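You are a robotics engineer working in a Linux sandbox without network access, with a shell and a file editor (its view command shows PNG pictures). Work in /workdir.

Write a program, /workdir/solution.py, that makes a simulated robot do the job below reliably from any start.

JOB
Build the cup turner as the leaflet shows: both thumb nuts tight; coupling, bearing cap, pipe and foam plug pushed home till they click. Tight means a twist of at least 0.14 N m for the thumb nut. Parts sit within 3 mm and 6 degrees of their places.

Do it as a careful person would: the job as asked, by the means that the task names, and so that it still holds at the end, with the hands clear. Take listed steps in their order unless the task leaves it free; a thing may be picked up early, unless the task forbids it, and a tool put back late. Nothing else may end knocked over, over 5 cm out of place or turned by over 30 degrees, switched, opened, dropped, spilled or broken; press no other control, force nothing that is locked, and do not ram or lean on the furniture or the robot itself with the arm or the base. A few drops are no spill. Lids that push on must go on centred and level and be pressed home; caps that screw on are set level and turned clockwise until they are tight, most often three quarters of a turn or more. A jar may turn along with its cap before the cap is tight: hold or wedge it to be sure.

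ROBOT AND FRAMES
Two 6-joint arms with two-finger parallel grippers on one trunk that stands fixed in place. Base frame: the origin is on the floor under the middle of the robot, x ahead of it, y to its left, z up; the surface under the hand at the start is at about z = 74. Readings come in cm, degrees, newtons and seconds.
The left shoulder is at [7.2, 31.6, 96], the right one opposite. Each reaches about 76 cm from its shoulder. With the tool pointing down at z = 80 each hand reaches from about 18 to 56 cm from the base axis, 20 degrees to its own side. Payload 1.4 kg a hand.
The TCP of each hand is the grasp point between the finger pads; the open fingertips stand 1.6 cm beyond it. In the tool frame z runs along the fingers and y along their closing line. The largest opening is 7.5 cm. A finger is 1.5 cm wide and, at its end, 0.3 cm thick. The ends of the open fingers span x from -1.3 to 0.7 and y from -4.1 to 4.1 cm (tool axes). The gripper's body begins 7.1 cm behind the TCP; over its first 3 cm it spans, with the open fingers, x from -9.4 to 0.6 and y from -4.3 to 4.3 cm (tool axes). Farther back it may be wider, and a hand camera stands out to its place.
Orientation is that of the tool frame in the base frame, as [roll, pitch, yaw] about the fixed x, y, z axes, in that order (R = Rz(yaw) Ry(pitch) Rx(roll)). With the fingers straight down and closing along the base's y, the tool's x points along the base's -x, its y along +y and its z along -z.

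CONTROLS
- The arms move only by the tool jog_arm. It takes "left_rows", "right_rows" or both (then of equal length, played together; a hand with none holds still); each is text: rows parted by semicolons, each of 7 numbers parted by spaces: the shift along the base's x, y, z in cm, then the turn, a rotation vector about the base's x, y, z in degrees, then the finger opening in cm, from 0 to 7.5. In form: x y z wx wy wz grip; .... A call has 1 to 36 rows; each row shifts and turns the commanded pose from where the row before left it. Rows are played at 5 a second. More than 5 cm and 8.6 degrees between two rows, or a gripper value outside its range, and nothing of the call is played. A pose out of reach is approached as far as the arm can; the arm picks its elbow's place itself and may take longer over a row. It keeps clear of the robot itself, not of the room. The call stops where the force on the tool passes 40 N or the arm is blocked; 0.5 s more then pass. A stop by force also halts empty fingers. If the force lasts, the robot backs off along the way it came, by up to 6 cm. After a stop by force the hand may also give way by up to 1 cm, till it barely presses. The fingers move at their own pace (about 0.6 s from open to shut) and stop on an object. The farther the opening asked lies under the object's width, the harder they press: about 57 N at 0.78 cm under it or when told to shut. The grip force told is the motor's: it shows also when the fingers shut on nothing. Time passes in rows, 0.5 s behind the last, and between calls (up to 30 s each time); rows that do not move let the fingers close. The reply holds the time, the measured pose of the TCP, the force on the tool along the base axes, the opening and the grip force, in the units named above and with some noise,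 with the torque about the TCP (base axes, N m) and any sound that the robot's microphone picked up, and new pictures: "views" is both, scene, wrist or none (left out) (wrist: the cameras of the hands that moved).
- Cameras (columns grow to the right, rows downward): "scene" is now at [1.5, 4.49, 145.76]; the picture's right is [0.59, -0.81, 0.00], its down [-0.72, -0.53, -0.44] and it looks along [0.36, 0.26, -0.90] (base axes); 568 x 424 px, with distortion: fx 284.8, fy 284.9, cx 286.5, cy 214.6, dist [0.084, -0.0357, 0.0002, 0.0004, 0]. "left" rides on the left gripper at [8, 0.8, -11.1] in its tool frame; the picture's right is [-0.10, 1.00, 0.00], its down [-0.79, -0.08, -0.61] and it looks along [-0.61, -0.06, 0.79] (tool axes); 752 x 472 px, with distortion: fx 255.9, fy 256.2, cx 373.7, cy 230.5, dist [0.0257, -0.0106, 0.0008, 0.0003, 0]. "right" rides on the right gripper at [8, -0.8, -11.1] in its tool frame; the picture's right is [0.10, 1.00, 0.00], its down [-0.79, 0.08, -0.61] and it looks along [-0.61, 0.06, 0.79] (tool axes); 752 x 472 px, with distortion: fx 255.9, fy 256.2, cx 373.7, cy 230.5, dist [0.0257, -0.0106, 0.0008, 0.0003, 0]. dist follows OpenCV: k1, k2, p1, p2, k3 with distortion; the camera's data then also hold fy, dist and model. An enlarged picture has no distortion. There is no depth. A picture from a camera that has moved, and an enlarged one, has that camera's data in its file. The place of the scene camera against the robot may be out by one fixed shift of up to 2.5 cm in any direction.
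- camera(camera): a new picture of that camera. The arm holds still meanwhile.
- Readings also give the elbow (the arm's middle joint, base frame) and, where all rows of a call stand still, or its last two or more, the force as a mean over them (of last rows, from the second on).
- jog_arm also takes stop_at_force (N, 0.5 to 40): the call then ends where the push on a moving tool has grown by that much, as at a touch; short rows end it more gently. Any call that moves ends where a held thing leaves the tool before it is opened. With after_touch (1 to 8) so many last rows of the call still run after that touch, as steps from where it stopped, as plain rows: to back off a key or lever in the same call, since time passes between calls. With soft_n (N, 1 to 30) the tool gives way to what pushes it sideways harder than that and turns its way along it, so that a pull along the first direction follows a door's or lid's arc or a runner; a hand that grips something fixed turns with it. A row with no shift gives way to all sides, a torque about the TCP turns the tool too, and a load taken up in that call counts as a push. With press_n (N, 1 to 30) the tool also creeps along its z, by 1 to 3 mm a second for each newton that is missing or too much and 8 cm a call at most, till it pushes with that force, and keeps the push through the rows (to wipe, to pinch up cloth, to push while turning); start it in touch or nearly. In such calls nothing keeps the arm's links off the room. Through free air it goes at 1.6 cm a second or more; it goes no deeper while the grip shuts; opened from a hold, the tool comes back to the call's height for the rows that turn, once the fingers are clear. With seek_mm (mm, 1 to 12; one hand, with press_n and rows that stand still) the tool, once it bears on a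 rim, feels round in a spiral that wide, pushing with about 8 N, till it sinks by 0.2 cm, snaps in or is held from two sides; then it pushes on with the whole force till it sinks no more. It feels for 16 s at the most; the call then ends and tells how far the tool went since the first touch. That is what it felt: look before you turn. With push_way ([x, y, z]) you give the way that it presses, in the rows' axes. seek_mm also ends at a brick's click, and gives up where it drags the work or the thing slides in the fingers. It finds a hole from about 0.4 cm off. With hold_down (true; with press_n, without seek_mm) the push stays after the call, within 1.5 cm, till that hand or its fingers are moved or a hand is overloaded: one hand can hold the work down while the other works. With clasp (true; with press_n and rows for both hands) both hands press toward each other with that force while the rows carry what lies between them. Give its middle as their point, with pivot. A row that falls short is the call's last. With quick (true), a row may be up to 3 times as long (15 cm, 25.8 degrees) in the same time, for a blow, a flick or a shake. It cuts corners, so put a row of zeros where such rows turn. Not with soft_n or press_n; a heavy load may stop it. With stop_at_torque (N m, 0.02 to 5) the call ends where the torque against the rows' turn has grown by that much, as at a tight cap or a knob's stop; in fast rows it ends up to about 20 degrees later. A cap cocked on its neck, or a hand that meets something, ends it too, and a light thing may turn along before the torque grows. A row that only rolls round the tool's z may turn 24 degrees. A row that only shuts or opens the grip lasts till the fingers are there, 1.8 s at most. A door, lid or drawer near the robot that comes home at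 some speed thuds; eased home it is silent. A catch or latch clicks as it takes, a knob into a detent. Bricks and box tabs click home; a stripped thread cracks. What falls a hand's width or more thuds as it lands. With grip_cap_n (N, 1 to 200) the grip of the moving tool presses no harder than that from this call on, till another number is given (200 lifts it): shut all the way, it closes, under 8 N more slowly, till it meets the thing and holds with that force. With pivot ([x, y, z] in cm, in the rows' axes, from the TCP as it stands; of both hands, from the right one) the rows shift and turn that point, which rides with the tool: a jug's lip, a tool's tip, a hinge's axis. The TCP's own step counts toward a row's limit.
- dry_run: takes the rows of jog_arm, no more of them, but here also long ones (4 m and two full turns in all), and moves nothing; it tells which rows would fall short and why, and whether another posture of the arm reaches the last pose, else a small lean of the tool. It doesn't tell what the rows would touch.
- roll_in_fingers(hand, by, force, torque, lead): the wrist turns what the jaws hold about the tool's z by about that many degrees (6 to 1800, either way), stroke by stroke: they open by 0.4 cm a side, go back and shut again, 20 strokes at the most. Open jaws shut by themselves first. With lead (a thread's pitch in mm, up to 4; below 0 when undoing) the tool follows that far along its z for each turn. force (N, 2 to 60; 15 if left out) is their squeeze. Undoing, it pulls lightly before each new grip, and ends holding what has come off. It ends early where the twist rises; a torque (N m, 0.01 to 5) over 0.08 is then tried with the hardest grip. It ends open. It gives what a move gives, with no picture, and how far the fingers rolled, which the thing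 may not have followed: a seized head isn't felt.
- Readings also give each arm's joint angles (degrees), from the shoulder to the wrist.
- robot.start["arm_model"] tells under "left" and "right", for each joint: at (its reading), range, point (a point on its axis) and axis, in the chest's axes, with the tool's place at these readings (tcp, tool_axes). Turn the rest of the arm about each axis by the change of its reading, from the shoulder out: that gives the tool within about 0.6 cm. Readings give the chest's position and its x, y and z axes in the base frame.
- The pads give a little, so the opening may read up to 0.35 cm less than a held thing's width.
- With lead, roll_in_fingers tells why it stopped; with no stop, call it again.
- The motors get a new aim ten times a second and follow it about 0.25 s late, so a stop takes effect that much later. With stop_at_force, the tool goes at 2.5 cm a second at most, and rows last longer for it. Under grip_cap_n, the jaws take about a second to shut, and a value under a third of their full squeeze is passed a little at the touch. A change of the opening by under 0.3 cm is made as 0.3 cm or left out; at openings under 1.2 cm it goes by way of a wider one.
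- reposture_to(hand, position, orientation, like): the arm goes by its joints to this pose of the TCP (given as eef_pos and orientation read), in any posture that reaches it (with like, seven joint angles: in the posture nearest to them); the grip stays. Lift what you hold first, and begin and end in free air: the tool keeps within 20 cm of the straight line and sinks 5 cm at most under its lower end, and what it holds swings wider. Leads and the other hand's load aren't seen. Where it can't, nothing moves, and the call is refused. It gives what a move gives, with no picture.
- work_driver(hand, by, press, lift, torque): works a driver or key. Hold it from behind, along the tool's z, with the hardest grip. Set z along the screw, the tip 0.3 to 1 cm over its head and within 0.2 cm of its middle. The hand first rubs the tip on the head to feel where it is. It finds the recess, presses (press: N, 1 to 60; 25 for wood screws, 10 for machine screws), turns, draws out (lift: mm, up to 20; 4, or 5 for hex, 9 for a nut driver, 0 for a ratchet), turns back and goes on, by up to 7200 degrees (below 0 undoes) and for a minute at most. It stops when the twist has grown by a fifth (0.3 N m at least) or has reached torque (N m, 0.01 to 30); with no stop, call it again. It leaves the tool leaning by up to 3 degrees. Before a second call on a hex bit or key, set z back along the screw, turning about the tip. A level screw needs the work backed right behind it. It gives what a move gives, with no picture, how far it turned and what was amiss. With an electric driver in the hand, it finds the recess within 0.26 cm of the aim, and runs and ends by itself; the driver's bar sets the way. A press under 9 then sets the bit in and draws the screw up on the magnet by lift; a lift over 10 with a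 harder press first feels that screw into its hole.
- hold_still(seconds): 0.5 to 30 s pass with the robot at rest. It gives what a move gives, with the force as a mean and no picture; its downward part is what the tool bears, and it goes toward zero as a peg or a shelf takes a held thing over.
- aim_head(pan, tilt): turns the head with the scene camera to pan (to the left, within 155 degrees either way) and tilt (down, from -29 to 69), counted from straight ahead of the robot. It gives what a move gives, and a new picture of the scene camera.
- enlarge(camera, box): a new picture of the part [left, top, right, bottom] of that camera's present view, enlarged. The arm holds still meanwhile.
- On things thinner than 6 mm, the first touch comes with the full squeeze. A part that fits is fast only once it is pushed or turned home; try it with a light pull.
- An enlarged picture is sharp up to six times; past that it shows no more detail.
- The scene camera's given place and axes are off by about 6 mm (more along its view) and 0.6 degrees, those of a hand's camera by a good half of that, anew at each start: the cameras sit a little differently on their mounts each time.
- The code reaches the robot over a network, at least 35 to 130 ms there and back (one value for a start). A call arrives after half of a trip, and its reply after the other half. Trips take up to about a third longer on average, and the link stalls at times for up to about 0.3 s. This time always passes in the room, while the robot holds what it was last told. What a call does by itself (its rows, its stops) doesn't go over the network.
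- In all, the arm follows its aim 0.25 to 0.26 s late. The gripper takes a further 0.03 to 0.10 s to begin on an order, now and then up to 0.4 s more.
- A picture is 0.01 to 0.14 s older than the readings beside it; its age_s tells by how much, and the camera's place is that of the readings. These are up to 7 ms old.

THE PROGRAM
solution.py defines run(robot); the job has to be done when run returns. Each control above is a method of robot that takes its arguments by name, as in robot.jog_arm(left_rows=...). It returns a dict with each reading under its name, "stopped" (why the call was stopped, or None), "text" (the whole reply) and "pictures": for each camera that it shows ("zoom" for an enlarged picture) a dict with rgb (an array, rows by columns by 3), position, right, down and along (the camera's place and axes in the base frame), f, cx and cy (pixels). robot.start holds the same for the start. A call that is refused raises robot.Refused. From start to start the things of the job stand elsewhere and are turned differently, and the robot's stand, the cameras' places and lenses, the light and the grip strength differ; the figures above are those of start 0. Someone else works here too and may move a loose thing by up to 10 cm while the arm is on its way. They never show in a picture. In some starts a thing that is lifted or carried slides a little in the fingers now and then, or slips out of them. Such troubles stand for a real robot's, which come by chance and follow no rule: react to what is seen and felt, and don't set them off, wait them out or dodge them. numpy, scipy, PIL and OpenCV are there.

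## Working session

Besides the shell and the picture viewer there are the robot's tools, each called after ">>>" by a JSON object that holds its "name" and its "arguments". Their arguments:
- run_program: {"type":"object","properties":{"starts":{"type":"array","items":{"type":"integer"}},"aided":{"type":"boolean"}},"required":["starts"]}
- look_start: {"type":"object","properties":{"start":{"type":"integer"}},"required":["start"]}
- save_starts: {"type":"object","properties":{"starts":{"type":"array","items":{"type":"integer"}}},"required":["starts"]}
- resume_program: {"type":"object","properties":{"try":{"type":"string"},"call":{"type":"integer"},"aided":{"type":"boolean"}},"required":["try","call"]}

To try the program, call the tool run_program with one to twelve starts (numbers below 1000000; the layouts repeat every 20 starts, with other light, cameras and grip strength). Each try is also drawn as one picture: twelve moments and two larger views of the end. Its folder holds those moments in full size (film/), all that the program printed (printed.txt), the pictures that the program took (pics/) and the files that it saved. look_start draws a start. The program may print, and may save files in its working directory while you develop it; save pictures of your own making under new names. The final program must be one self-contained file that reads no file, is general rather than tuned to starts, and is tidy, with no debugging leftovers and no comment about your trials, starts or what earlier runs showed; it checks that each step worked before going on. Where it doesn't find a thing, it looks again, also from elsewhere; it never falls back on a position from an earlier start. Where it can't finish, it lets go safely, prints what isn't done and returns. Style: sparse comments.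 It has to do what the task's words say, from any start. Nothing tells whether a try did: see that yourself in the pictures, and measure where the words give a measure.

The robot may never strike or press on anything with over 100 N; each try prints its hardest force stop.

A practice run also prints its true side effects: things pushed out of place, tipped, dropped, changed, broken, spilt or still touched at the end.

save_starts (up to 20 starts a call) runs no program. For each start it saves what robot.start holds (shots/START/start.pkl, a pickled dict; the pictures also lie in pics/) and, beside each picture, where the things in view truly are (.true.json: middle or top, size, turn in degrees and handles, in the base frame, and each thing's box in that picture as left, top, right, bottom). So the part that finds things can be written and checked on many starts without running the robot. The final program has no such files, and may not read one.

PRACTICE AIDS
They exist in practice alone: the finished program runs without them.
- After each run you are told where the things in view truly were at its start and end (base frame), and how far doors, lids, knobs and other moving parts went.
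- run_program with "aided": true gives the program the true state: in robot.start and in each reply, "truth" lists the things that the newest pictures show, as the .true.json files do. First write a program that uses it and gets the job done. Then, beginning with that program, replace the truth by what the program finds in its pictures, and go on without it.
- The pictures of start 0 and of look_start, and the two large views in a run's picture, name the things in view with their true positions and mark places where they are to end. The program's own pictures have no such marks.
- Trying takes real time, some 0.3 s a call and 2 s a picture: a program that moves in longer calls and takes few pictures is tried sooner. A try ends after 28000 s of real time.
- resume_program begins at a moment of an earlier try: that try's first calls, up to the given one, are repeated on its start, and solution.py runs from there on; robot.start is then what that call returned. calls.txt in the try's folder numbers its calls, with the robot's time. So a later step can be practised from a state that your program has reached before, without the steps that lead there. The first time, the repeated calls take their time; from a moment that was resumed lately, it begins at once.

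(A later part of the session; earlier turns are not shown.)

```bash
cd /workdir; cat src/l_push.py src/m_job.py
```

```text
# ---------------------------------------------------------------- push fits

# A hand at the pose T that pushes along way, at a point given in the tool's frame
Push = namedtuple('Push', 'arm T point way')


class Pusher(Screwer):
    def stance(self, arm, node, point, way, turns, opening):
        """The cost and pose of fingertips that push that way at a point; all is in the node's frame."""
        tips = np.clip(5 * way @ turns[:, :3, :3], -1, 1) * (0.4, 0.25 * (not opening), 0) + TIP * Z
        local = shifted(turns, point - np.einsum('kij,kj->ki', turns[:, :3, :3], tips))
        poses, ahead = node.T @ local, node.T[:3, :3] @ way
        q = arm.readings_for(poses)
        lead = arm.give(q, apply(node.T, point), 25 * ahead)
        ease = np.minimum(arm.ease(poses), arm.ease(poses @ BACK_OFF))
        ease = np.minimum(ease, np.nan_to_num(np.minimum(q + lead - LOW, HIGH - q - lead).min(1)))
        cost = np.where(ease > 3, np.abs(np.nan_to_num(lead)).max(1) / 2 + 25 / np.maximum(ease, 1), np.inf)
        room, hand = self.room(arm), arm.hand_balls(opening)
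        for k in np.argsort(cost)[:np.isfinite(cost).sum()]:
            if TRUNK.clearance(moved(arm.forward(q[k] + lead[k]), hand)) > 0 and all(
                    self.clearance(arm, room, arm.readings_for(T), hand[hand[:, 2] < top]) > 0.5
                    for T, top in ((poses[k], -1), (shifted(poses[k], -2.5 * ahead), 2), (poses[k] @ BACK_OFF, 2))):
                return cost[k], local[k]
        return np.inf, None

    def touch(self, arms, node, point, way, turns, opening):
        """Sets the fingertips of one of the arms before a point of node, ready to push."""
        stances = {arm: self.stance(arm, node, point, way, turns, opening) for arm in arms}
        arm = min(arms, key=lambda a: stances[a][0])
        (cost, local), ahead = stances[arm], node.T[:3, :3] @ way
        if cost == np.inf:
            raise Trouble(f'no hand can push on the {node.name}')
        say('touch', arm.side, cost, (node.T @ local)[:3, 2], (node.T @ local)[:3, 0])
        if len(arms) > 1:
            self.park(self.other(arm))
        self.travel(arm, shifted(node.T @ local, -2.5 * ahead), max(opening, 1))
        self.register(self.picture(arm.side))
        arm.order, arm.exit = opening, -3 * ahead
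        self.shake(arm, arm.line(shifted(node.T @ local, -0.6 * ahead), 0.6), 5)
        return Push(arm, node.T @ local, apply(inv(local), point), ahead)

    def hold_base(self, arm):
        turns = np.array([a @ b for a in about(1, np.arange(130, 231, 5)) for b in HALF_TURN])
        with contextlib.suppress(Trouble):
            return self.touch([arm], self.things['base'], (11, 0, 2.1), -Z, turns, WIDEST)
        return self.touch([arm], self.things['base'], (13.8, 0, 2.1), -Z, turns, WIDEST)

    def on_axis(self, arm, thing, x):
        """Shut fingers before an end face."""
        turns = np.array([a @ b @ c for a in about(2, np.arange(-45, 46, 15) + 180 * (x > 0))
                          for b in about(1, np.arange(90, 151, 10)) for c in about(2, np.arange(0, 360, 45))])
        return self.touch([arm], thing, (x, 0, 0), -np.sign(x) * X, turns, 0)

    def on_top(self, cap, aside):
        """Shut fingers whose ends lie flat across the middle of the cap, so that it cannot roll."""
        turns = np.array([a @ turn(180 * Y) @ b for a in about(0, np.arange(-28, 29, 4)) for b in HALF_TURN])
        return self.touch(self.arms, cap, (aside, 0, 0.7), -Z, turns, 0)

    def bear(self, loads):
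        """Has each hand push with its force; tells why that was stopped, if it was."""
        paths = {}
        for push, force in loads:
            q = push.arm.readings_for(push.T)
            if np.isnan(q).any():
                raise Trouble('a pose is out of reach')
            paths[push.arm] = q + push.arm.give(q, apply(push.T, push.point), force * push.way) + tremor(1, 4)
        return self.jog(paths)

    def press(self, push, thing, most, brace=None):
        """Pushes ever harder, while the other hand keeps pace, till the part clicks or that force is reached."""
        arm, way, seat = push.arm, push.way, SEATS[thing.name]

        def bear(force, depth):
            loads = [(push._replace(T=shifted(push.T, depth * way)), force)]
            if brace:
                loads.append((brace, min(2 * force, 5 + 0.9 * force) if brace.way[2] < -0.7 else max(force - 1, 0)))
            return self.bear(loads)

        force, gone = 0, 0
        stopped = bear(0, 0.15)
        while not (stopped or self.clicked()) and force < most:
            miss = apply(arm.T, push.point) - apply(push.T, push.point)
            say('press', force, miss @ way, miss - (miss @ way) * way, arm.force, brace and (brace.arm.force, gap(brace.T, brace.arm.T)))
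            force, gone = force + 2 * (miss @ way - gone < 0.3), miss @ way
            if gone > seat.proud + seat.within + 0.8 + 0.05 * force or norm(miss - gone * way) > 1.5:
                break
            stopped = bear(force, gone + 0.12)
        for share in (0.6, 0.25, 0):
            stopped = stopped or bear(share * force, gone - 0.04 * (1 - share) * force)
        say('pressed', force, gone, stopped, self.clicked())

    def brace(self, arm):
        """Sets the other hand so that the work stays put under this arm's push along the pipe."""
        if arm is self.right:
            return self.on_axis(self.left, self.things['motor'], -1.7)
        return self.hold_base(self.right)

    def press_held(self, arm, thing, opening):
        """Pushes the pipe home, or the coupling so far onto the shaft that it stays there."""
        seat, half_way = SEATS[thing.name], thing.name == 'coupling'
        if not self.clicked():
            brace, tilt = self.brace(arm), turn(-LEAN * half_way * self.seat(thing)[0][:3, 1])
            tip = apply(thing.T, seat.tip)
            T = pose(tip) @ tilt @ pose(-tip) @ arm.T
            push = Push(arm, T, thing.local[:3, 3], tilt[:3, :3] @ self.seat(thing)[1])
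            self.press(push, thing, seat.force + self.whim, brace)
        self.leave(self.other(arm))
        if not (half_way or self.clicked()):
            raise Trouble(f'the {thing.name} does not click')
        self.release(arm, thing, opening, 0.55 * (not self.clicked()))

    def squeeze_home(self, coupling):
        """Squeezes the motor and the coupling between the fingers of one hand."""
        upright, width = self.things['motor upright'], 6.35 + max(self.short(coupling), 0.3)
        holds = grips((width / 2 - 1.2, 0, 7.5), X, min(width, 7), (0,))
        options = [(Station(arm, holds, upright.T[None], 2 * Z, self.room(arm, (coupling, self.other(arm))),
                            (0.3,)).cheapest()[2], arm) for arm in self.arms]
        grip, arm = min(options, key=lambda option: option[0].cost)
        if grip.T is None:
            raise Trouble('no hand can span the motor and the coupling')

        def at(height, back):
            return upright.T @ pose((2.55 - back - grip.T[0, 3], 0, 0)) @ grip.T @ pose(-height * Z)

        self.park(self.other(arm))
        self.travel(arm, at(7, 0.6), WIDEST)
        self.expect(coupling, self.picture(arm.side))
        arm.exit = -7 * arm.T[:3, 2]
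        self.slide(arm, at(4.8, 0.6))
        self.close_look(arm.side, apply(upright.T, (2, 0, 7.5)), 4)
        self.settle(arm, at(3.5, 0.5), 0.15)
        self.settle(arm, at(3.4, 0), 0.1)
        self.feed(arm, at(0, 0), 0 * Z)
        say('spanned', arm.side, grip.cost, width, gap(at(0, 0), arm.T), arm.force)
        if norm(gap(at(0, 0), arm.T)[:3]) < 0.8:
            self.slide(arm, at(0, 0.55), 0.3)
            for force in (24, 36, 200):
                if not self.clicked():
                    self.fingers(arm, 0, grip_cap_n=force)
                    self.jog({arm: [arm.aim] * 3})
                    say('squeezed', force, arm.opening, arm.force, self.sounds)
        self.fingers(arm, WIDEST, grip_cap_n=200)

    def press_cap(self, cap):
        """The cap looks alike on both sides but snaps on one only; on the other it lies flush and is turned over."""
        for aside in (0, 0.15, -0.15):
            push = self.on_top(cap, aside)
            self.press(push, cap, SEATS[cap.name].force)
            self.leave(push.arm)
            if self.clicked():
                return
            camera, _ = self.look_at(cap, 22, 70, cap.T[:3, 0])
            self.expect(cap, self.picture(camera))
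            self.expect(cap, self.picture(camera, cap.corners()))
            say('cap stands', self.short(cap))
            if self.short(cap) < SEATS[cap.name].proud / 2:
                break
        cap.local, cap.twins = cap.local @ turn(180 * Y), HALF_TURN

    def press_loose(self, thing):
        """Pushes a part home that stands before its seat by itself."""
        if thing.name == 'coupling':
            self.squeeze_home(thing)
        elif thing.name == 'bearing cap':
            self.press_cap(thing)
        else:
            self.park(self.left)
            push = self.on_axis(self.right, thing, 2.8)
            self.press(push, thing, SEATS[thing.name].force + self.whim, self.brace(self.right))
        for arm in self.arms[::-1]:
            self.leave(arm)
        if not self.clicked():
            raise Trouble(f'the {thing.name} does not click')


# ---------------------------------------------------------------- the job

# The base is lifted by the rib between its middle slot and its recess.
RIB = [Grip(pose((1.52, 0, 1.74 + 0.3 * abs(np.sin(lean * RAD))), rot(lean * X) @ rot(90 * Z) @ rot(180 * Y)) @ flip
            @ pose(-TIP * Z), 2.76, abs(lean) / 6, 3.7) for lean in (0, -12, 12, -24, 24) for flip in HALF_TURN]
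FOOT = balls([(x, y, 1) for x in np.linspace(-15, 15, 21) for y in np.linspace(-6, 6, 9)], 0)
WEIGHT = 4  # of the base, in N


def awkward(T):
    """How badly poses of the base suit the arms: it is best across the robot, with the motor's end on the left."""
    yaw = wrap(np.arctan2(T[..., 1, 0], T[..., 0, 0]) / RAD + 90)
    x, y = T[..., 0, 3], T[..., 1, 3]
    stretch = np.maximum(np.hypot(x - 6, y + 19) - 55.5, 0)
    return np.abs(yaw) / 8 + ((x - 36) / 6) ** 2 + ((y - 16) / 14) ** 2 + stretch ** 2


def flights(start, end, clutter):
    """Ways to carry the base over the clutter from one level pose to another, the lowest first."""
    step = gap(start, end)
    for height, yaw in itertools.product((1.5, 3, 5, 8), (step[5], step[5] - 360 * np.sign(step[5]))):
        shares = np.linspace(0, 1, int(abs(yaw) / 4.5 + norm(step[:3])) + 2)
        level = [nudged(start, np.r_[k * step[:3] + height * Z, 0, 0, k * yaw]) for k in shares]
        if all(clutter.clearance(moved(shifted(T, -1.5 * Z), FOOT)) > 0.7 for T in level):
            rises = np.arange(0.3, height, 0.3)
            yield np.array([shifted(start, h * Z) for h in rises] + level + [shifted(end, h * Z) for h in rises[::-1]])


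class Builder(Pusher):
    def __init__(self, robot):
        super().__init__(robot)
        self.base, self.done = self.things['base'], []

    def strays(self):
        return [part for part in self.known() if part.name in SEATS and part.name not in HOLDERS]

    def flight(self, arm, grip, T):
        """The poses by which an arm with that grip can carry the base to T, if it can."""
        room, hand = self.room(arm, (self.base, self.other(arm))), arm.hand_balls(grip.opening)
        for poses in flights(self.flat(self.base.T), T, Solids(self.clutter((self.base,)))):
            q = arm.readings_for(poses @ grip.T)
            if (arm.ease(poses @ grip.T).min() > 5 - 2 * bool(arm.held) and np.abs(np.diff(q, axis=0)).max() < 20
                    and all(self.clearance(arm, room, p, hand) > 0.8 - 0.3 * bool(arm.held) for p in q[::3])):
                return poses

    def flat(self, T):
        return pose((*T[:2, 3], self.table.T[2, 3]), rot(heading(T[:3, 0]) * Z))

    def base_move(self):
        """A better place for the base, with the arm and grip that can bring it there."""
        (low, high), now, clutter = self.span(), self.flat(self.base.T), Solids(self.clutter((self.base,)))
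        limit = awkward(now) - 1 if clutter.clearance(moved(now, FOOT)) > 0.1 else np.inf
        if limit < 1.5:
            return None
        spots = [(x, y, now[2, 3]) for x in np.arange(self.front() + 7, 50, 1.5) for y in np.arange(low + 38, high - 38, 0.7)]
        places = shifted(np.repeat(about(2, np.r_[-120:-60:5, -60:240:15])[:, None], len(spots), 1), spots).reshape(-1, 4, 4)
        places = np.array([now] + [T for T in places[awkward(places) < limit] if moved(T, FOOT)[:, 0].min() > self.front() - 2])
        gaps = np.array([clutter.clearance(moved(T, FOOT), 2.5) for T in places])
        costs = awkward(places) + np.where(gaps > 1, 2.5 - gaps, np.inf)
        for part in self.strays():
            costs += 3 * np.exp(-(norm((places @ pose((-11.5, 0, 0)) - part.T)[:, :3, 3], axis=1) / 10) ** 2)
        options = []
        for arm, grip in itertools.product(self.arms, RIB):
            ease = np.minimum(arm.ease(places @ grip.T), arm.ease(places @ grip.T @ BACK_OFF))
            extra = grip.cost + self.whim * self.belief.random.random()
            options += [(cost + extra, arm, grip, T) for cost, T, e in list(zip(costs, places, ease))[1:]
                        if cost < np.inf and min(e, ease[0]) > 5]
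        options.sort(key=lambda option: option[0])
        return next((option[1:] for option in options if self.flight(*option[1:]) is not None), None)

    def drop_base(self, arm):
        """Lowers the base onto the table and lets go of it."""
        with contextlib.suppress(Trouble):
            self.feed(arm, shifted(self.flat(self.base.T), -0.1 * Z) @ inv(self.base.local), 0 * Z)
        self.let_go(arm, RIB[0].opening)
        self.deposit(self.base, self.table, self.flat(self.base.T), (0.5, 0.5, 0.03, 0.2, 0.2, 3), arm)
        self.leave(arm)

    def place_base(self):
        """Turns and shifts the base, if need be, till both hands can work on it."""
        base = self.base
        for _ in range(5):
            self.locate(base)
            move = self.base_move()
            say('base', base.T[:2, 3], heading(base.T[:3, 0]), awkward(base.T), move and (move[0].side, move[1].cost, move[2][:2, 3], heading(move[2][:3, 0])))
            if not move:
                return
            arm, grip, T = move
            self.park(self.other(arm))
            self.take(arm, base, grip)
            poses = self.flight(arm, grip, T)
            if poses is not None:
                tools, borne = poses @ inv(base.local), np.clip(2 * (poses[:, 2, 3:] - T[2, 3]), 0, 1)
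                q = arm.readings_for(tools)
                self.follow(arm, q + borne * arm.give(q, tools[:, :3, 3], WEIGHT * Z))
            self.drop_base(arm)
            self.expect(base, self.picture(arm.side))

    def fit(self, thing):
        """Does one step of the leaflet, going on from wherever the part is."""
        seat, arm, nut = SEATS[thing.name], None, 'nut' in thing.name
        loose = seat.force and thing.name != 'pipe'
        self.locate(self.base)
        stays = thing.fitted and (nut or loose and self.whim % 3 < 2 and thing.T[2, 2] > 0)
        if not (self.clicked() or stays):
            arm, twin, opening = self.fetch(thing, [self.right] if thing.name == 'pipe' else self.arms)
            self.insert(arm, thing, twin)
            if nut:
                arm = self.start_nut(arm, thing, opening)
            elif thing.name in ('coupling', 'pipe'):
                self.press_held(arm, thing, opening)
            else:
                self.release(arm, thing, opening, seat.proud * (not self.clicked()))
        if nut:
            self.screw(arm, thing)
        elif seat.force and not self.clicked():
            self.press_loose(thing)
        if loose or not thing.known:
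            self.put(thing, self.things[seat.host], self.seat(thing)[0], spread(0.1, 1.5))
        thing.fitted = True

    def recover(self):
        """Frees the hands after a mishap."""
        self.call('hold_still', seconds=1)
        for arm in self.arms:
            thing = arm.held
            if thing and (arm.opening < arm.hold - 0.6 or self.clicked()):
                self.put(thing, self.table, thing.T, spread(0, 0))
                arm.held, thing.known, thing.item = None, False, Item(thing.shape.mesh, thing)
                arm.exit = None if arm.exit is None else -4.5 * arm.T[:3, 2]
            if not arm.held and arm.order < arm.opening - 0.3:
                self.fingers(arm, arm.opening + 1, grip_cap_n=200)
        for arm in sorted(self.arms, key=lambda a: a.held is not None):
            with contextlib.suppress(Trouble):
                self.drop_base(arm) if arm.held is self.base else self.leave(arm)

    def attempt(self, step, *arguments):
        for self.whim in range(6):
            try:
                return step(*arguments)
            except Trouble as trouble:
                say('TROUBLE', trouble)
                reason = trouble
                self.recover()
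        raise reason

    def prepare(self):
        self.attempt(self.survey)
        checkpoint(self, 'surveyed')
        self.attempt(self.place_base)
        for part in self.strays():
            if norm((part.T - self.base.T)[:2, 3]) < 26:
                self.attempt(self.make_way, part)

    def build(self):
        for name in list(SEATS)[len(self.done):]:
            checkpoint(self, name)
            self.sounds = ''
            self.attempt(self.fit, self.things[name])
            self.done.append(name)

    def lay_down(self, arm):
        """Puts a held part on a free spot, or else lowers it where it is."""
        thing = arm.held
        station = self.shelf(thing, [])(arm, thing, self.picks(arm, thing))
        _, place, grip = station.cheapest()
        with contextlib.suppress(Trouble):
            if place is not None:
                self.put_down(arm, thing, station.places[place], grip.opening)
        if arm.held:
            room, rows, depth = self.room(arm), moved(arm.T, self.load(arm, arm.opening)), 0
            while depth < 30 and room.clearance(moved(pose(-depth * Z), rows)) > 0.4:
                depth += 0.3
            with contextlib.suppress(Trouble):
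                self.slide(arm, shifted(arm.T, -depth * Z))
            self.let_go(arm, arm.width + 1)
            thing.known = False

    def retire(self):
        """Empties the hands and takes them away from the work."""
        for arm in self.arms:
            with contextlib.suppress(Trouble):
                if arm.held:
                    self.lay_down(arm)
                self.leave(arm)
        for arm in self.arms:
            with contextlib.suppress(Trouble):
                self.park(arm)


def run(robot):
    builder = Builder(robot)
    try:
        builder.prepare()
        builder.build()
    except Trouble as trouble:
        print(f'Stopped, as {trouble}. Not done:', ', '.join(list(SEATS)[len(builder.done):]))
    finally:
        builder.retire()
```

```bash
cd /workdir; cat src/j_hand.py; cat dev/t8.py dev/hooks.py
```

```text
# ---------------------------------------------------------------- taking and placing

# gates: how far short of its seat a part's tip meets something. proud: how far short it stays under a light push.
# within: how near to that it has to come. force: the most that a push fit is given.
Seat = namedtuple('Seat', 'host at way gates tip scatter proud within force', defaults=[0, 0.2, 0])
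SEATS = {
    'motor upright': Seat('base', (-11.5, 0, 2.1), -Z, [1.5], (0, 0, -1.5), (0.1, 0.1, 0)),
    'pipe upright': Seat('base', (-0.5, 0, 2.1), -Z, [1.5], (0, 0, -1.5), (0.1, 0.1, 0)),
    'drip tray': Seat('base', (8.49, 0, 2.6), -Z, [0.4], (0, 0, -0.9), (0.12, 0.12, 0), 0, 0.13),
    'motor': Seat('motor upright', (0.02, 0, 7.5), -Z, [3.4], (0, 0, 0), (0.12, 0.05, 0)),
    'clamp bar': Seat('motor upright', (0, 0, 10.5), -Z, [2.15], (0, 0, -0.6), (0.1, 0.1, 0)),
    'first nut': Seat('motor upright', (0, 3.7, 11.75), -Z, [0.96], (0, 0, -0.65), (0.1, 0.1, 0), 0.62, 0.11),
    'second nut': Seat('motor upright', (0, -3.7, 11.75), -Z, [0.96], (0, 0, -0.65), (0.1, 0.1, 0), 0.62, 0.11),
    'coupling': Seat('motor', (3.35, 0, 0), -X, [1.25], (-1.8, 0, 0), (0, 0.15, 0.15), 0.93, 0.2, 10),
    'bush': Seat('pipe upright', (0, 0, 7.5), -Z, [2.35], (0, 0, 0), (0.1, 0.02, 0)),
    'bearing cap': Seat('pipe upright', (0, 0, 9.7), -Z, [1.0], (0, 0, -0.7), (0.1, 0.1, 0), 0.13, 0.3, 23),
    'pipe': Seat('coupling', (10, 0, 0), -X, [8.55, 1.8], (-10, 0, 0), (0, 0.2, 0.2), 0.9, 0.45, 20),
    'foam plug': Seat('pipe', (8.8, 0, 0), -X, [3.4], (-2.2, 0, 0), (0, 0.2, 0.2), 0.5, 1.0, 16),
}
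LEAN = 4.2  # degrees by which the motor upright gives way in its slot
MARGINS = 1.1, 0.5  # between an open finger and the part
Way = namedtuple('Way', 'cost arm pick meeting place opening', defaults=[None] * 5)


class Planner(Finder):
    def __init__(self, robot):
        super().__init__(robot)
        self.whim = 0
        for shape in {thing.shape for thing in self.things.values()}:
            own, kept = Solids(shape.blocks), []
            for grip in shape.grips:
                hand = self.left.hand_balls(grip.width + 0.8)
                hand[hand[:, 2] < -3, 3] += 0.1
                if own.clearance(moved(grip.T, hand)) > 0.15:
                    kept.append(grip)
            shape.grips = kept

    def seat(self, thing):
        """The pose that a part is to have, and the direction in which it goes there."""
        seat = SEATS[thing.name]
        host = self.things[seat.host].T
        if thing.name == 'pipe':
            host = pose(host[:3, 3], between(host[:3, 0], self.things['bush'].T[:3, 3] - host[:3, 3]) @ host[:3, :3])
        return host @ pose(seat.at), host[:3, :3] @ seat.way

    def way_out(self, thing):
        """The shift that frees a part from where it is."""
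        return -self.seat(thing)[1] * (SEATS[thing.name].gates[0] + 2) if thing.fitted else 4 * Z

    def picks(self, arm, thing, shift=(0, 0, 0)):
        """The grips with which an arm holds a part, or can pick it up where it is or that far off."""
        if isinstance(thing.parent, Arm):
            return [Grip(inv(thing.local), arm.width)] * (thing is arm.held)
        twins, room = thing.twins, self.room(arm, (thing, self.other(arm)))
        station = Station(arm, thing.shape.grips, shifted(thing.T, shift) @ twins, self.way_out(thing), room, MARGINS)
        return [grip._replace(T=twins[t] @ grip.T, cost=grip.cost + self.whim * self.belief.random.random())
                for t, grip in station.offers()]

    @contextlib.contextmanager
    def foreseen(self, thing):
        """Pictures the parts that come before this one as fitted."""
        parts = [self.things[name] for name in itertools.takewhile(thing.name.__ne__, SEATS)]
        saved = [(part.parent, part.local, part.known) for part in parts]
        for part in parts:
            part.parent, part.local, part.known = self.things[SEATS[part.name].host], pose(SEATS[part.name].at), True
        try:
            yield
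        finally:
            for part, state in zip(parts, saved):
                part.parent, part.local, part.known = state

    def handy(self, thing, shift=(0, 0, 0)):
        """Whether a part, where it is or that far off, can be picked up when its turn comes."""
        with self.foreseen(thing):
            return any(len(self.picks(arm, thing, shift)) > 1 for arm in self.arms)

    def target(self, arm, thing, grips):
        (T, way), seat, room = self.seat(thing), SEATS[thing.name], self.room(arm, (thing, self.other(arm)))
        push = 16 * way if seat.force else None
        return Station(arm, grips, T @ thing.twins, -way * (seat.gates[0] + 2), room, (0.45,), push)

    def free_spots(self, thing):
        """Points on the table or a board with room for the thing."""
        size, found = thing.shape.mesh.radius + 1.5, []
        places = [b for board in self.boards() if board.kit for name, at in board.kit[0].items()
                  for b in carried(self.things[name].shape.blocks, board.T @ board.kit[1] @ pose(at))]
        for support in [self.table] + self.boards():
            spots = np.insert(PLAN[::8, ::8].reshape(-1, 2), 2, self.top_of(support) + 0.5, 1)
            free = Solids(self.clutter((thing, support)) + places).distances(spots).min(0) > size + 1
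            if support is self.table:
                free &= spots[:, 0] > self.front() + size + 2
            else:
                free &= (np.abs(apply(inv(support.T), spots)) < support.shape.mesh.corners.max(0) - size)[:, :2].all(1)
            found += list(spots[free & (spots[:, 0] > 24)] - 0.5 * Z)
        return found

    def shelf(self, thing, fitters):
        """An outlet of places where a part may be put down, each with the cost of going on from there."""
        def remoteness(spot):
            return sum(max(norm((spot - a.shoulder)[:2]) - 44, 0) for a in self.arms) + abs(spot[0] - 36) / 4

        def outlet(arm, _, grips):
            station = Station(arm, grips, (places[:, None] @ thing.twins).reshape(-1, 4, 4), 4 * Z, rooms[arm], (0.45,))
            station.rough += np.repeat(onward, len(thing.twins))
            return station

        shape, spots = thing.shape, []
        for spot in sorted(self.free_spots(thing), key=remoteness):
            if len(spots) < 6 and all(norm(spot - other) > 5 for other in spots):
                spots.append(spot)
        yaws = about(2, np.arange(0, 180 if len(thing.twins) <= 4 else 1, 30))
        places = np.reshape([shifted(yaw @ shape.stands[0], spot) for spot in spots for yaw in yaws], (-1, 4, 4))
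        rooms = {arm: self.room(arm, (thing, self.other(arm))) for arm in self.arms}
        onward = np.full(len(places), 25.0)
        with self.foreseen(thing):
            for arm in fitters:
                target = self.target(arm, thing, shape.grips)
                wanted = [grip for _, grip in target.offers()]
                stations = [Station(arm, wanted, T @ thing.twins, 4 * Z, target.room, MARGINS) for T in places]
                onward = np.minimum(onward, [station.cheapest()[2].cost for station in stations])
        return outlet

    def way(self, thing, picks, outlet, arms):
        """The cheapest way to bring a part to an outlet with one of the arms, straight or from hand to hand."""
        ways = []
        for arm in arms:
            station = outlet(arm, thing, picks[arm])
            g, t, grip = station.cheapest()
            if g is not None:
                ways.append(Way(grip.cost, arm, picks[arm][g], None, station.places[t], grip.opening))
        if all(way.cost > 18 for way in ways):
            rooms = {arm: self.room(arm, (thing, self.other(arm))) for arm in self.arms}
            for taker, giver in zip(arms, map(self.other, arms)):
                takes = [grip for _, grip in outlet(taker, thing, thing.shape.grips).offers()] if picks[giver] else []
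                found = meeting(thing.twins, giver, picks[giver], taker, takes, rooms, self.table.T[2, 3])
                if found.T is not None:
                    ways.append(Way(found.cost + 3, giver, found.given, found))
        say('ways', thing.name, outlet.__name__, [len(p) for p in picks.values()], [(w.cost, w.arm.side, bool(w.meeting)) for w in ways])
        return min(ways, key=lambda way: way.cost, default=None)

    def sweep(self, thing, way, length):
        """The arm, its first pose and its opening for pushing a part that far along the table, if there is room."""
        own, floor = Solids(carried(thing.shape.blocks, thing.T)), self.top_of(thing.parent) + 0.35
        fork = min(0.5 * np.ptp(thing.corners() @ np.cross(Z, way)), 4)
        rooms = {arm: self.room(arm, (thing, self.other(arm))) for arm in self.arms}
        shifts = np.array([k * (length + 0.7) * way + h * Z for k in np.linspace(0, 1, 5) for h in (0, 4)])
        for opening, side, lean, flip, arm in itertools.product((fork, 0), (0, -12, 12), (0, -15, 15, -30, 30, -45, 45),
                                                                HALF_TURN, self.arms):
            R = rot(heading(way) * Z) @ rot(side * X) @ rot((180 + lean) * Y)
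            hand, T = arm.hand_balls(opening), pose(thing.middle(), R) @ flip @ pose(-TIP * Z)
            T[2, 3] += floor - moved(T, hand[hand[:, 2] > 0])[:, 2].min()
            while own.clearance(moved(T, hand)) < 0.6:
                T = shifted(T, -0.2 * way)
            poses = shifted(np.tile(T, (len(shifts), 1, 1)), shifts)
            if arm.ease(poses).min() > 4 and all(self.clearance(arm, rooms[arm], q, hand) > 0.25
                                                 for q in arm.readings_for(poses)):
                return arm, T, opening

    def sweeps(self, thing):
        """Pushes that keep a part on what it lies on; first those that are sure to bring it within grip."""
        support, axis = thing.parent, thing.T[:3, 2]
        clutter, body = Solids(self.clutter((thing, support))), moved(thing.T, thing.shape.balls)
        ways = about(2, heading(support.T[:3, 0]) + 15 * self.belief.random.permutation(24))[:, :3, 0]
        least, rolls = min(clutter.clearance(body) - 0.15, 0.3), 'nut' in thing.name and abs(axis[2]) < 0.3
        for (sure, length), way in itertools.product(((1, 4), (1, 7), (1, 10), (0, 3)), ways):
            goal = thing.middle() + length * way
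            if (self.under(thing, goal, 1.5 * (support is not self.table)) == [support]
                    and goal[0] > min(self.front() + 2, thing.middle()[0]) and (not rolls or abs(way @ axis) > 0.8)
                    and all(clutter.clearance(moved(pose(k * way), body)) > least for k in range(1, length + 1))
                    and (not sure or self.handy(thing, length * way))):
                found = self.sweep(thing, way, length)
                if found:
                    yield *found, length * way


class Handler(Planner):
    def leave(self, arm):
        """Backs out of a tight place."""
        shift, arm.exit = arm.exit, None
        if shift is not None:
            self.slide(arm, shifted(arm.T, shift), 0.8)

    def take(self, arm, thing, grip):
        """Closes the fingers on a thing."""
        self.travel(arm, thing.T @ grip.T @ BACK_OFF, grip.opening)
        self.expect(thing, self.picture(arm.side))
        arm.exit = -4.5 * arm.T[:3, 2]
        self.slide(arm, thing.T @ grip.T @ pose((0, 0, -1.5)))
        point = (thing.T @ grip.T)[:3, 3]
        self.expect(thing, self.picture(arm.side, np.clip(thing.corners(), point - 6, point + 6), 2.0), 0.1)
        self.slide(arm, thing.T @ grip.T @ pose((0, 0, -0.3)), 0.5)
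        if thing.name == 'base':
            self.settle(arm, thing.T @ grip.T @ pose((0, 0, -0.6)), 0.13)
            self.feed(arm, thing.T @ grip.T, -3 * Z)
        else:
            self.settle(arm, thing.T @ grip.T, 0.13)
        soft = thing.name == 'foam plug'
        self.fingers(arm, (grip.width - 1.2) * soft, grip_cap_n=200)
        if soft:
            self.jog({arm: [arm.aim] * 5})
        say('gripped', thing.name, grip.width, arm.opening, gap(thing.T @ grip.T, arm.T))
        if not grip.width - 0.7 - soft < arm.opening < grip.width + 0.3:
            thing.doubtful = True
            raise Trouble(f'the fingers missed the {thing.name}')
        self.attach(thing, arm, (1, 0, 1, 0, 1, 0), (0.04, 0.04, 0.04, 0.7, 0.7, 0.7))
        pads = thing.local @ grip.T
        thing.local = pose(pads[:3, 3] * (1, 0, 1), between(pads[:3, 1], Y) @ pads[:3, :3]) @ inv(grip.T)
        arm.held, arm.width, arm.hold, arm.exit, thing.fitted = thing, grip.width, arm.opening, None, False
        if soft:
            squash = np.diag([1, arm.opening / grip.width, 1])
            thing.item = Item(thing.shape.mesh, thing, pose(R=grip.T[:3, :3] @ squash @ grip.T[:3, :3].T))

    def let_go(self, arm, opening):
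        with contextlib.suppress(Trouble):
            self.shake(arm, arm.q[None], 3)
        self.fingers(arm, opening, grip_cap_n=200)
        thing, arm.held, arm.exit = arm.held, None, -4.5 * arm.T[:3, 2]
        thing.item = Item(thing.shape.mesh, thing)

    def check_hold(self, arm, *others):
        """Looks how the part sits in the fingers, and tells whether it has stayed as it was."""
        thing, before = arm.held, arm.held.local
        if arm.opening < arm.hold - 0.6:
            raise Trouble(f'the {thing.name} has slipped out')
        pic = self.picture(arm.side)
        self.refit(thing, pic)
        for other in others:
            self.expect(other, pic, 0.05)
        slip = gap(before, thing.local)
        say('hold', slip, arm.opening - arm.hold)
        return norm(slip[:3]) < 0.5 and norm(slip[3:]) < 8

    def feed(self, arm, T, force):
        """Creeps to the pose T, and pushes there with that force."""
        path = arm.line(T, max(0.2, norm(gap(arm.T, T)[:3]) / 16))
        lead = arm.give(path[-1], arm.T[:3, 3], force)
        self.shake(arm, np.concatenate([path, path[-1] + np.outer((0.35, 0.7, 1), lead)]), 4)

    def pick_up(self, arm, thing, grip):
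        self.park(self.other(arm))
        shift = self.way_out(thing)
        lay = thing.parent, thing.T
        self.take(arm, thing, grip)
        start = arm.T
        self.shake(arm, arm.line(shifted(start, 1.2 * unit(shift)), 0.6), 3)
        say('lifted', arm.force, gap(start, arm.T))
        if arm.force @ unit(shift) < -5.5 and not self.whim % 2:
            self.slide(arm, start, 0.6)
            self.let_go(arm, grip.opening)
            self.deposit(thing, *lay, spread(0.2, 2), arm)
            raise Trouble(f'the {thing.name} does not come free')
        self.slide(arm, shifted(start, shift), 0.7)

    def hand_over(self, giver, thing, found):
        taker = self.other(giver)
        self.park(taker)
        self.travel(giver, found.T @ found.given.T)
        if self.check_hold(giver):
            self.take(taker, thing, found.taken)
            giver.held, giver.exit = None, -4.5 * giver.T[:3, 2]
            self.fingers(giver, giver.width + 0.8)
            self.leave(giver)
< truncated lines 265-340 >
...hing.name].gates[0] + 2))
                if self.check_hold(way.arm, self.things['base']):
                    return way.arm, twin, way.opening
            else:
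                self.advance(thing, picks, fitters, way)
        raise Trouble(f'no grip is found for the {thing.name}')

    def short(self, thing):
        """How far the part's tip is from its seat along the way in."""
        (T, way), tip = self.seat(thing), SEATS[thing.name].tip
        return (apply(T, tip) - apply(thing.T, tip)) @ way

    def offered(self, thing, twin, short, aside=(0, 0, 0)):
        """The tool's pose with the held part that far short of its seat."""
        T, way = self.seat(thing)
        return shifted(T @ pose(aside) @ twin, -way * short) @ inv(thing.local)

    def witness(self, arm, tip):
        """Has the other hand look at a point from across this hand's line of sight."""
        other, sight = self.other(arm), unit(tip - arm.camera.T[:3, 3])
        if other.exit is None and not (self.in_view(other.side, tip, 2) and norm(tip - other.camera.T[:3, 3]) < 36):
            with contextlib.suppress(Trouble):
                self.look_at(arm.held, 22, 60, np.cross(sight, Z), [sight], tip)
                self.register(self.picture(other.side))

    def watch_tip(self, arm, thing, all_eyes):
        tip = apply(thing.T, SEATS[thing.name].tip)
        own = self.in_view(arm.side, tip, 1)
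        self.close_look(arm.side, tip, 3 if own else 30)
        if all_eyes or thing.name == 'bearing cap':
            self.witness(arm, tip)
        if all_eyes or not own:
            for camera in (self.other(arm).side, 'scene'):
                if self.in_view(camera, tip, 2):
                    self.close_look(camera, tip, 5)

    def insert(self, arm, thing, twin):
        """Feeds the held part into its seat with a light push, trying a little to the side where it catches."""
        seat, way = SEATS[thing.name], self.seat(thing)[1]
        bite, give = (0.6, 0) if seat.way[2] else (1.6, 7.5 * LEAN * RAD)

        def reaches(short, within, aside, force):
            self.feed(arm, self.offered(thing, twin, short - 0.15, aside), force * way)
            say('fed', self.short(thing), arm.force, inv(self.seat(thing)[0])[:3, :3] @ (thing.T - self.seat(thing)[0])[:3, 3])
            off = norm(np.cross(apply(thing.T, seat.tip) - apply(self.seat(thing)[0], seat.tip), way))
            return self.short(thing) < short + within and off < (0.8 if give else 1.1) or self.clicked()

        for gate, end in zip(seat.gates, [g + 0.6 for g in seat.gates[1:]] + [seat.proud - give]):
            within, force = (seat.within, 3) if gate == seat.gates[-1] else (0.9, 0.5)
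            arm.exit = -way * (seat.gates[0] + 2 - gate)
            for attempt in range(18):
                a = attempt * 2.4
                aside = np.array([np.cos(a), np.sin(a), np.cos(a)]) * seat.scatter * np.sqrt(attempt / 3)
                if attempt % 6 == 0:
                    self.slide(arm, self.offered(thing, twin, gate + 0.5), 0.6)
                    if attempt:
                        self.check_hold(arm)
                    self.watch_tip(arm, thing, attempt > 0)
                    self.settle(arm, self.offered(thing, twin, gate + 0.3, aside), 0.08, apply(thing.T, seat.tip))
                else:
                    self.shake(arm, arm.line(self.offered(thing, twin, gate + 0.3, aside), 0.4), 5)
                say('try', attempt, aside, self.short(thing))
                if gate - end > 1.5 * bite:
                    if not reaches(gate - 0.8 * bite, 0.15 * bite, aside, 0.5):
                        continue
                    aside = 0 * aside
                if reaches(end, within, aside, force):
                    break
            else:
                raise Trouble(f'the {thing.name} does not go in')
        arm.exit = -way * (seat.gates[0] + 2 - end)

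    def release(self, arm, thing, opening, short=0.0):
        """Lets go of a part that is in its seat, or that far short of it, and looks whether it stays there."""
        self.let_go(arm, opening)
        T, way = self.seat(thing)
        self.put(thing, self.things[SEATS[thing.name].host], shifted(T, -short * way), spread(0.1, 1.5))
        thing.fitted = True
        self.leave(arm)
        self.expect(thing, self.picture(arm.side))
        miss = gap(shifted(self.seat(thing)[0], -short * way), thing.T)
        say(thing.name, 'sits', miss)
        if norm(miss[:3]) > 0.35 + short / 2 or thing.shape.apart(T, thing.T) > 9:
            raise Trouble(f'the {thing.name} does not sit right')
def main(robot):
    s = begin(robot, Builder)
    try:
        if not s.done and 'RESUME' not in globals(): s.prepare()
        elif not s.done and globals().get('PREP'):
            s.survey = lambda: None; s.prepare()
        s.build()
    except Trouble as t:
        say('GAVE UP', t); print('GAVE UP', t)
    finally:
        print(f"t={DEV['t']:.0f}", 'done:', len(s.done), 'troubles:', DEV.get('troubles'))
    s.retire()
# ---- development hooks
import pickle, time, os, traceback
from PIL import Image
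np.set_printoptions(precision=2, suppress=True, linewidth=170)
DEV = dict(n=0, calls=0, t=0.0, save=True, log=[], t0=time.time(), views=[], shots=0)

def fmt(v):
    if isinstance(v, (float, np.floating)): return f'{v:.2f}'
    if isinstance(v, (tuple, list)): return '(' + ' '.join(map(fmt, v)) + ')'
    return str(v)
def say(*a):
    line = f"[{DEV['calls']} {DEV['t']:.0f}s] " + ' '.join(map(fmt, a))
    if a[0] == 'TROUBLE': DEV.setdefault('troubles', []).append(f"{DEV['calls']}:{a[1]}")
    if DEV.get('offline'): return print(line)
    with open('log.txt', 'a') as f: f.write(line + '\n')

def overlay(pic, tracks):
    im = pic.rgb.copy()
    for t in tracks:
        w = t.match(1.1)[1] if hasattr(t, 'offsets') else np.ones(len(t.pixels))
        for p, n, a in zip(t.pixels, t.normal, w):
            d = np.array([-n[1], n[0]])
            cv2.line(im, tuple(((p - d) * 16).astype(int).tolist()), tuple(((p + d) * 16).astype(int).tolist()),
                     (0, 255, 0) if a > 0.35 else (255, 0, 255), 1, cv2.LINE_AA, 4)
    return im

SHORT = {'motor upright': 'MU', 'pipe upright': 'PU', 'first board': 'B1', 'second board': 'B2', 'drip tray': 'tray', 'clamp bar': 'bar', 'first nut': 'n1', 'second nut': 'n2', 'bearing cap': 'cap', 'foam plug': 'foam', 'coupling': 'coup', 'left': 'L', 'right': 'R'}
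def nm(n):
    k = getattr(n, 'name', getattr(n, 'side', 'table'))
    return SHORT.get(k, k)

_register = Scene.register
def register(self, pic, *a, **k):
    t = time.time()
    before = {n: inv(pic.node.T) @ n.T for n in self.known()}
    scores = _register(self, pic, *a, **k)
    DEV['n'] += 1
    cam = [k for k, v in self.cameras.items() if v is pic.node][0]
    txt = ' '.join(f"{nm(n)}:{s[0]:.2f}/{s[1]}" + (f"({norm((inv(pic.node.T) @ n.T - before[n])[:3, 3]):.2f})" if n in before else '') for n, s in scores.items())
    say(f"  pic{DEV['n']} {cam} x{pic.f[0] / self.lenses[cam].f[0]:.1f} {time.time() - t:.1f}s", txt)
    DEV['views'].append(dict(n=DEV['n'], shot=getattr(pic, 'shot', None), cam=cam, T=pic.node.T, things={t.name: t.T for t in self.known()}, offsets={t.name: t.item.offset for t in self.known()}, q=[a.true(a.q) for a in self.arms], opening=[a.opening for a in self.arms], scores={nm(n): v for n, v in scores.items()}))
    if DEV['save']:
        others = self.items()
        tr = [t for t in (Track(pic, i, others) for i in others if i.node in scores and i.mesh is not getattr(i.node, 'body', 0)) if t.count]
        for t in tr: t.scan(3)
        Image.fromarray(overlay(pic, tr)).save(f"v{DEV['n']:03d}.jpg", quality=88)
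    return scores
Scene.register = register

_pinit = Picture.__init__
def pinit(self, *a):
    _pinit(self, *a); self.shot = DEV['shots']
Picture.__init__ = pinit

_call = Scene.call
def call(self, name, **k):
    if len(DEV.get('troubles', [])) > globals().get('MAXT', 3) or DEV['t'] > globals().get('MAXS', 2500): raise RuntimeError('dev stop')
    r = _call(self, name, **k)
    DEV['calls'] += 1
    DEV['shots'] += name in ('camera', 'enlarge', 'aim_head')
    DEV['t'] = r.get('t', DEV['t'])
    DEV['last'] = r if 't' in r else DEV.get('last')
    DEV['log'].append((name, k, {a: b for a, b in r.items() if a not in ('pictures', 'truth')}))
    extra = [l for l in r.get('text', '').split('\n') if l and not l.startswith(('left_', 'right_', 't:', 'chest', 'head pan', 'truth', 'left joints', 'right joints'))]
    if name not in ('camera', 'enlarge', 'aim_head') and ([l for l in extra if not l.startswith('stops so far')]): say('   ', name, ' | '.join(l for l in extra if not l.startswith('stops so far'))[:400])
    return r
Scene.call = call

def from_truth(s):
    tr = {}
    for t in s.robot.start['truth']: tr.setdefault(t['name'], []).append(t)
    def put(name, T, sg=(0.2, 0.2, 0.03, 0.2, 0.2, 1.5)): s.put(s.things[name], s.table, T, np.array(sg))
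    def at(n, z=None, k=0):
        t = tr[n][k]
        return pose((*t['centre'][:2], t['centre'][2] if z is None else z), rot(t['yaw'] * Z))
    put('base', at('turner base', 74))
    M, P = at('motor parts board', 74), at('pipe parts board', 74)
    put('first board', M); put('second board', P)
    for n, B, p in (('motor upright', M, (-8, 6, 1.8)), ('pipe upright', M, (-1, 6, 1.8)), ('motor', M, (6.33, 6, 5.0)),
                    ('coupling', P, (1.5, 1.5, 3.15)), ('bush', P, (8.5, 1.5, 3.6)), ('foam plug', P, (-6.7, 1.5, 4.7)), ('pipe', P, (0, 9.5, 2.87))):
        put(n, B @ pose(p), (0.25, 0.25, 0.04, 1, 1, 1.5))
    for n, m, k in (('drip tray', 'drip tray', 0), ('clamp bar', 'clamp bar', 0), ('first nut', 'thumb nut', 0), ('second nut', 'thumb nut', 1)):
        if m in tr and len(tr[m]) > k: put(n, at(m, k=k), (0.2, 0.2, 0.05, 0.5, 0.5, 1.5))

def tool(p, yaw=0, lean=0, side=0):
    return pose(p, rot(yaw * Z) @ rot(side * X) @ rot((180 - lean) * Y))

def key(s, n):
    if n is None: return None
    if isinstance(n, Thing): return n.name
    for k, v in (('left', s.left), ('right', s.right), ('table', s.table), ('head', s.head), ('trunk', s.head.parent.parent), ('lcam', s.left.camera), ('rcam', s.right.camera)):
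        if v is n: return k
def unkey(s, k):
    return s.things.get(k) or {None: None, 'left': s.left, 'right': s.right, 'table': s.table, 'head': s.head, 'trunk': s.head.parent.parent, 'lcam': s.left.camera, 'rcam': s.right.camera}[k]
def simple(o): return {k: v for k, v in vars(o).items() if isinstance(v, (bool, int, float, str, np.ndarray, np.floating)) or v is None}
def checkpoint(s, label):
    D = dict(start=DEV['start'], P=s.belief.P, mount=s.head.parent.local, calls=DEV['calls'], n=DEV['n'], scene=simple(s),
             nodes=[(key(s, n), key(s, n.parent) if isinstance(n, Thing) else None, simple(n)) for n in s.belief.nodes],
             held=[key(s, a.held) for a in s.arms], done=getattr(s, 'done', []), kits={k: (KITS.index(t.kit[0]), t.kit[1]) for k, t in s.things.items() if t.kit}, offsets={k: t.item.offset for k, t in s.things.items()})
    if not os.path.exists('start.pkl'): pickle.dump(dict(D['start']), open('start.pkl', 'wb'))
    del D['start']
    pickle.dump(D, open(f'ck_{DEV["calls"]}.pkl', 'wb')); say('CHECKPOINT', label)
def begin(robot, cls):
    if 'RESUME' not in globals():
        DEV['start'] = robot.start
        return cls(robot)
    return restore(robot, cls, *RESUME)
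def restore(robot, cls, run, call):
    D = pickle.load(open(f'/workdir/runs/{run}/ck_{call}.pkl', 'rb')); D['start'] = pickle.load(open(f'/workdir/runs/{run}/start.pkl', 'rb'))
    class R: start = D['start']; Refused = KeyError
    s = cls(R); s.robot = robot; DEV.update(start=D['start'], calls=D['calls'], n=D['n'])
    s.belief.P, s.head.parent.local, s.belief.nodes = D['P'], D['mount'], []
    vars(s).update(D['scene'])
    for k, p, v in D['nodes']:
        n = unkey(s, k); vars(n).update(v); s.belief.nodes.append(n)
        if p: n.parent = unkey(s, p)
    for k, o in D.get('offsets', {}).items(): s.things[k].item = Item(s.things[k].shape.mesh, s.things[k], o)
    s.done = list(D.get('done', []))
    for k, (i, flip) in D.get('kits', {}).items(): s.things[k].kit = KITS[i], flip
    for a, k in zip(s.arms, D['held']):
        a.held = unkey(s, k); q = a.q
        if robot is not None: a.read(robot.start); say('resumed', a.q - q)
    if robot is None: s.robot = R
    else: robot.start.update({k: v for k, v in D['start'].items() if k.endswith('eef_pos')})
    return s

def run(robot):
    try:
        main(robot)
    except Exception:
        say(traceback.format_exc()[-1200:]); print(traceback.format_exc()[-300:])
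    finally:
        pickle.dump(DEV['log'], open('log.pkl', 'wb')); pickle.dump((DEV['views'], DEV['shots']), open('views.pkl', 'wb'))
        print('done', f"{time.time() - DEV['t0']:.0f}s real, cpu {time.process_time():.0f}")

def truth(s, *names, cam='scene'):
    if cam: s.picture(cam)
    r = s.call('hold_still', seconds=0.5)
    return [(x['name'].split()[-1], x['centre'], x.get('yaw'), x.get('tilt')) for x in r.get('truth', []) if any(n in x['name'] for n in names)]

def spy(kind, s, thing, pic, aim):
    if DEV.get('offline'): return
    DEV['spied'] = DEV.get('spied', 0) + 1
    checkpoint(s, kind)
    pickle.dump(dict(ck=DEV['calls'], thing=thing.name, aim=aim, cam=[k for k, v in s.cameras.items() if v is pic.node][0], rgb=cv2.imencode('.png', pic.rgb)[1], f=pic.f, centre=pic.centre, dist=pic.dist), open(f"spy{DEV['spied']:02d}.pkl", 'wb'))

TN = {'base': 'turner base', 'motor': 'geared motor', 'first nut': 'thumb nut', 'second nut': 'thumb nut', 'coupling': 'shaft coupling', 'bush': 'bearing bush', 'pipe': 'banded pipe', 'foam plug': 'green foam plug', 'first board': 'board', 'second board': 'board'}
def report(s, tr, th):
    if not th.known: return f'{nm(th)}:MISSING'
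    if th.name == 'leaflet': return ''
    c = apply(th.T, th.shape.mesh.middle); ts = [t for t in tr if t['name'].endswith(TN.get(th.name, th.name))]
    if not ts: return f'{nm(th)}:notruth'
    t = min(ts, key=lambda t: norm(c[:2] - t['centre'][:2])); ref = s.things['base']; tb = [x for x in tr if x['name'] == 'turner base'][0]
    d = norm(c[:2] - t['centre'][:2] - (ref.T[:2, 3] - tb['centre'][:2]) * (th is not ref)); dz = c[2] - t['centre'][2]
    bad = d > 1.2 + (th is ref) or abs(dz) > 0.8; ex = ''
    if th.name in ('base', 'drip tray', 'clamp bar', 'first board', 'second board'): bad |= abs(wrap(heading(th.T[:3, 0]) - t['yaw'], 360 if th is ref else 180)) > 5
    if th.name in ('motor', 'coupling', 'foam plug', 'pipe'): bad |= abs(wrap(heading(th.T[:3, 0]) + 90)) > 30
    if 'nut' in th.name or th.name in ('bearing cap', 'drip tray', 'clamp bar'): bad |= abs(angle(th.T[:3, 2], Z) - t['tilt']) > 10; ex = f"t{angle(th.T[:3, 2], Z):.0f}/{t['tilt']}"
    if 'upright' in th.name: bad |= angle(th.T[:3, 2], Z) > 5
    return f'{nm(th)}:BAD d{d:.1f} z{dz:.1f} y{heading(th.T[:3, 0]):.0f} {ex}' if bad else ''
```

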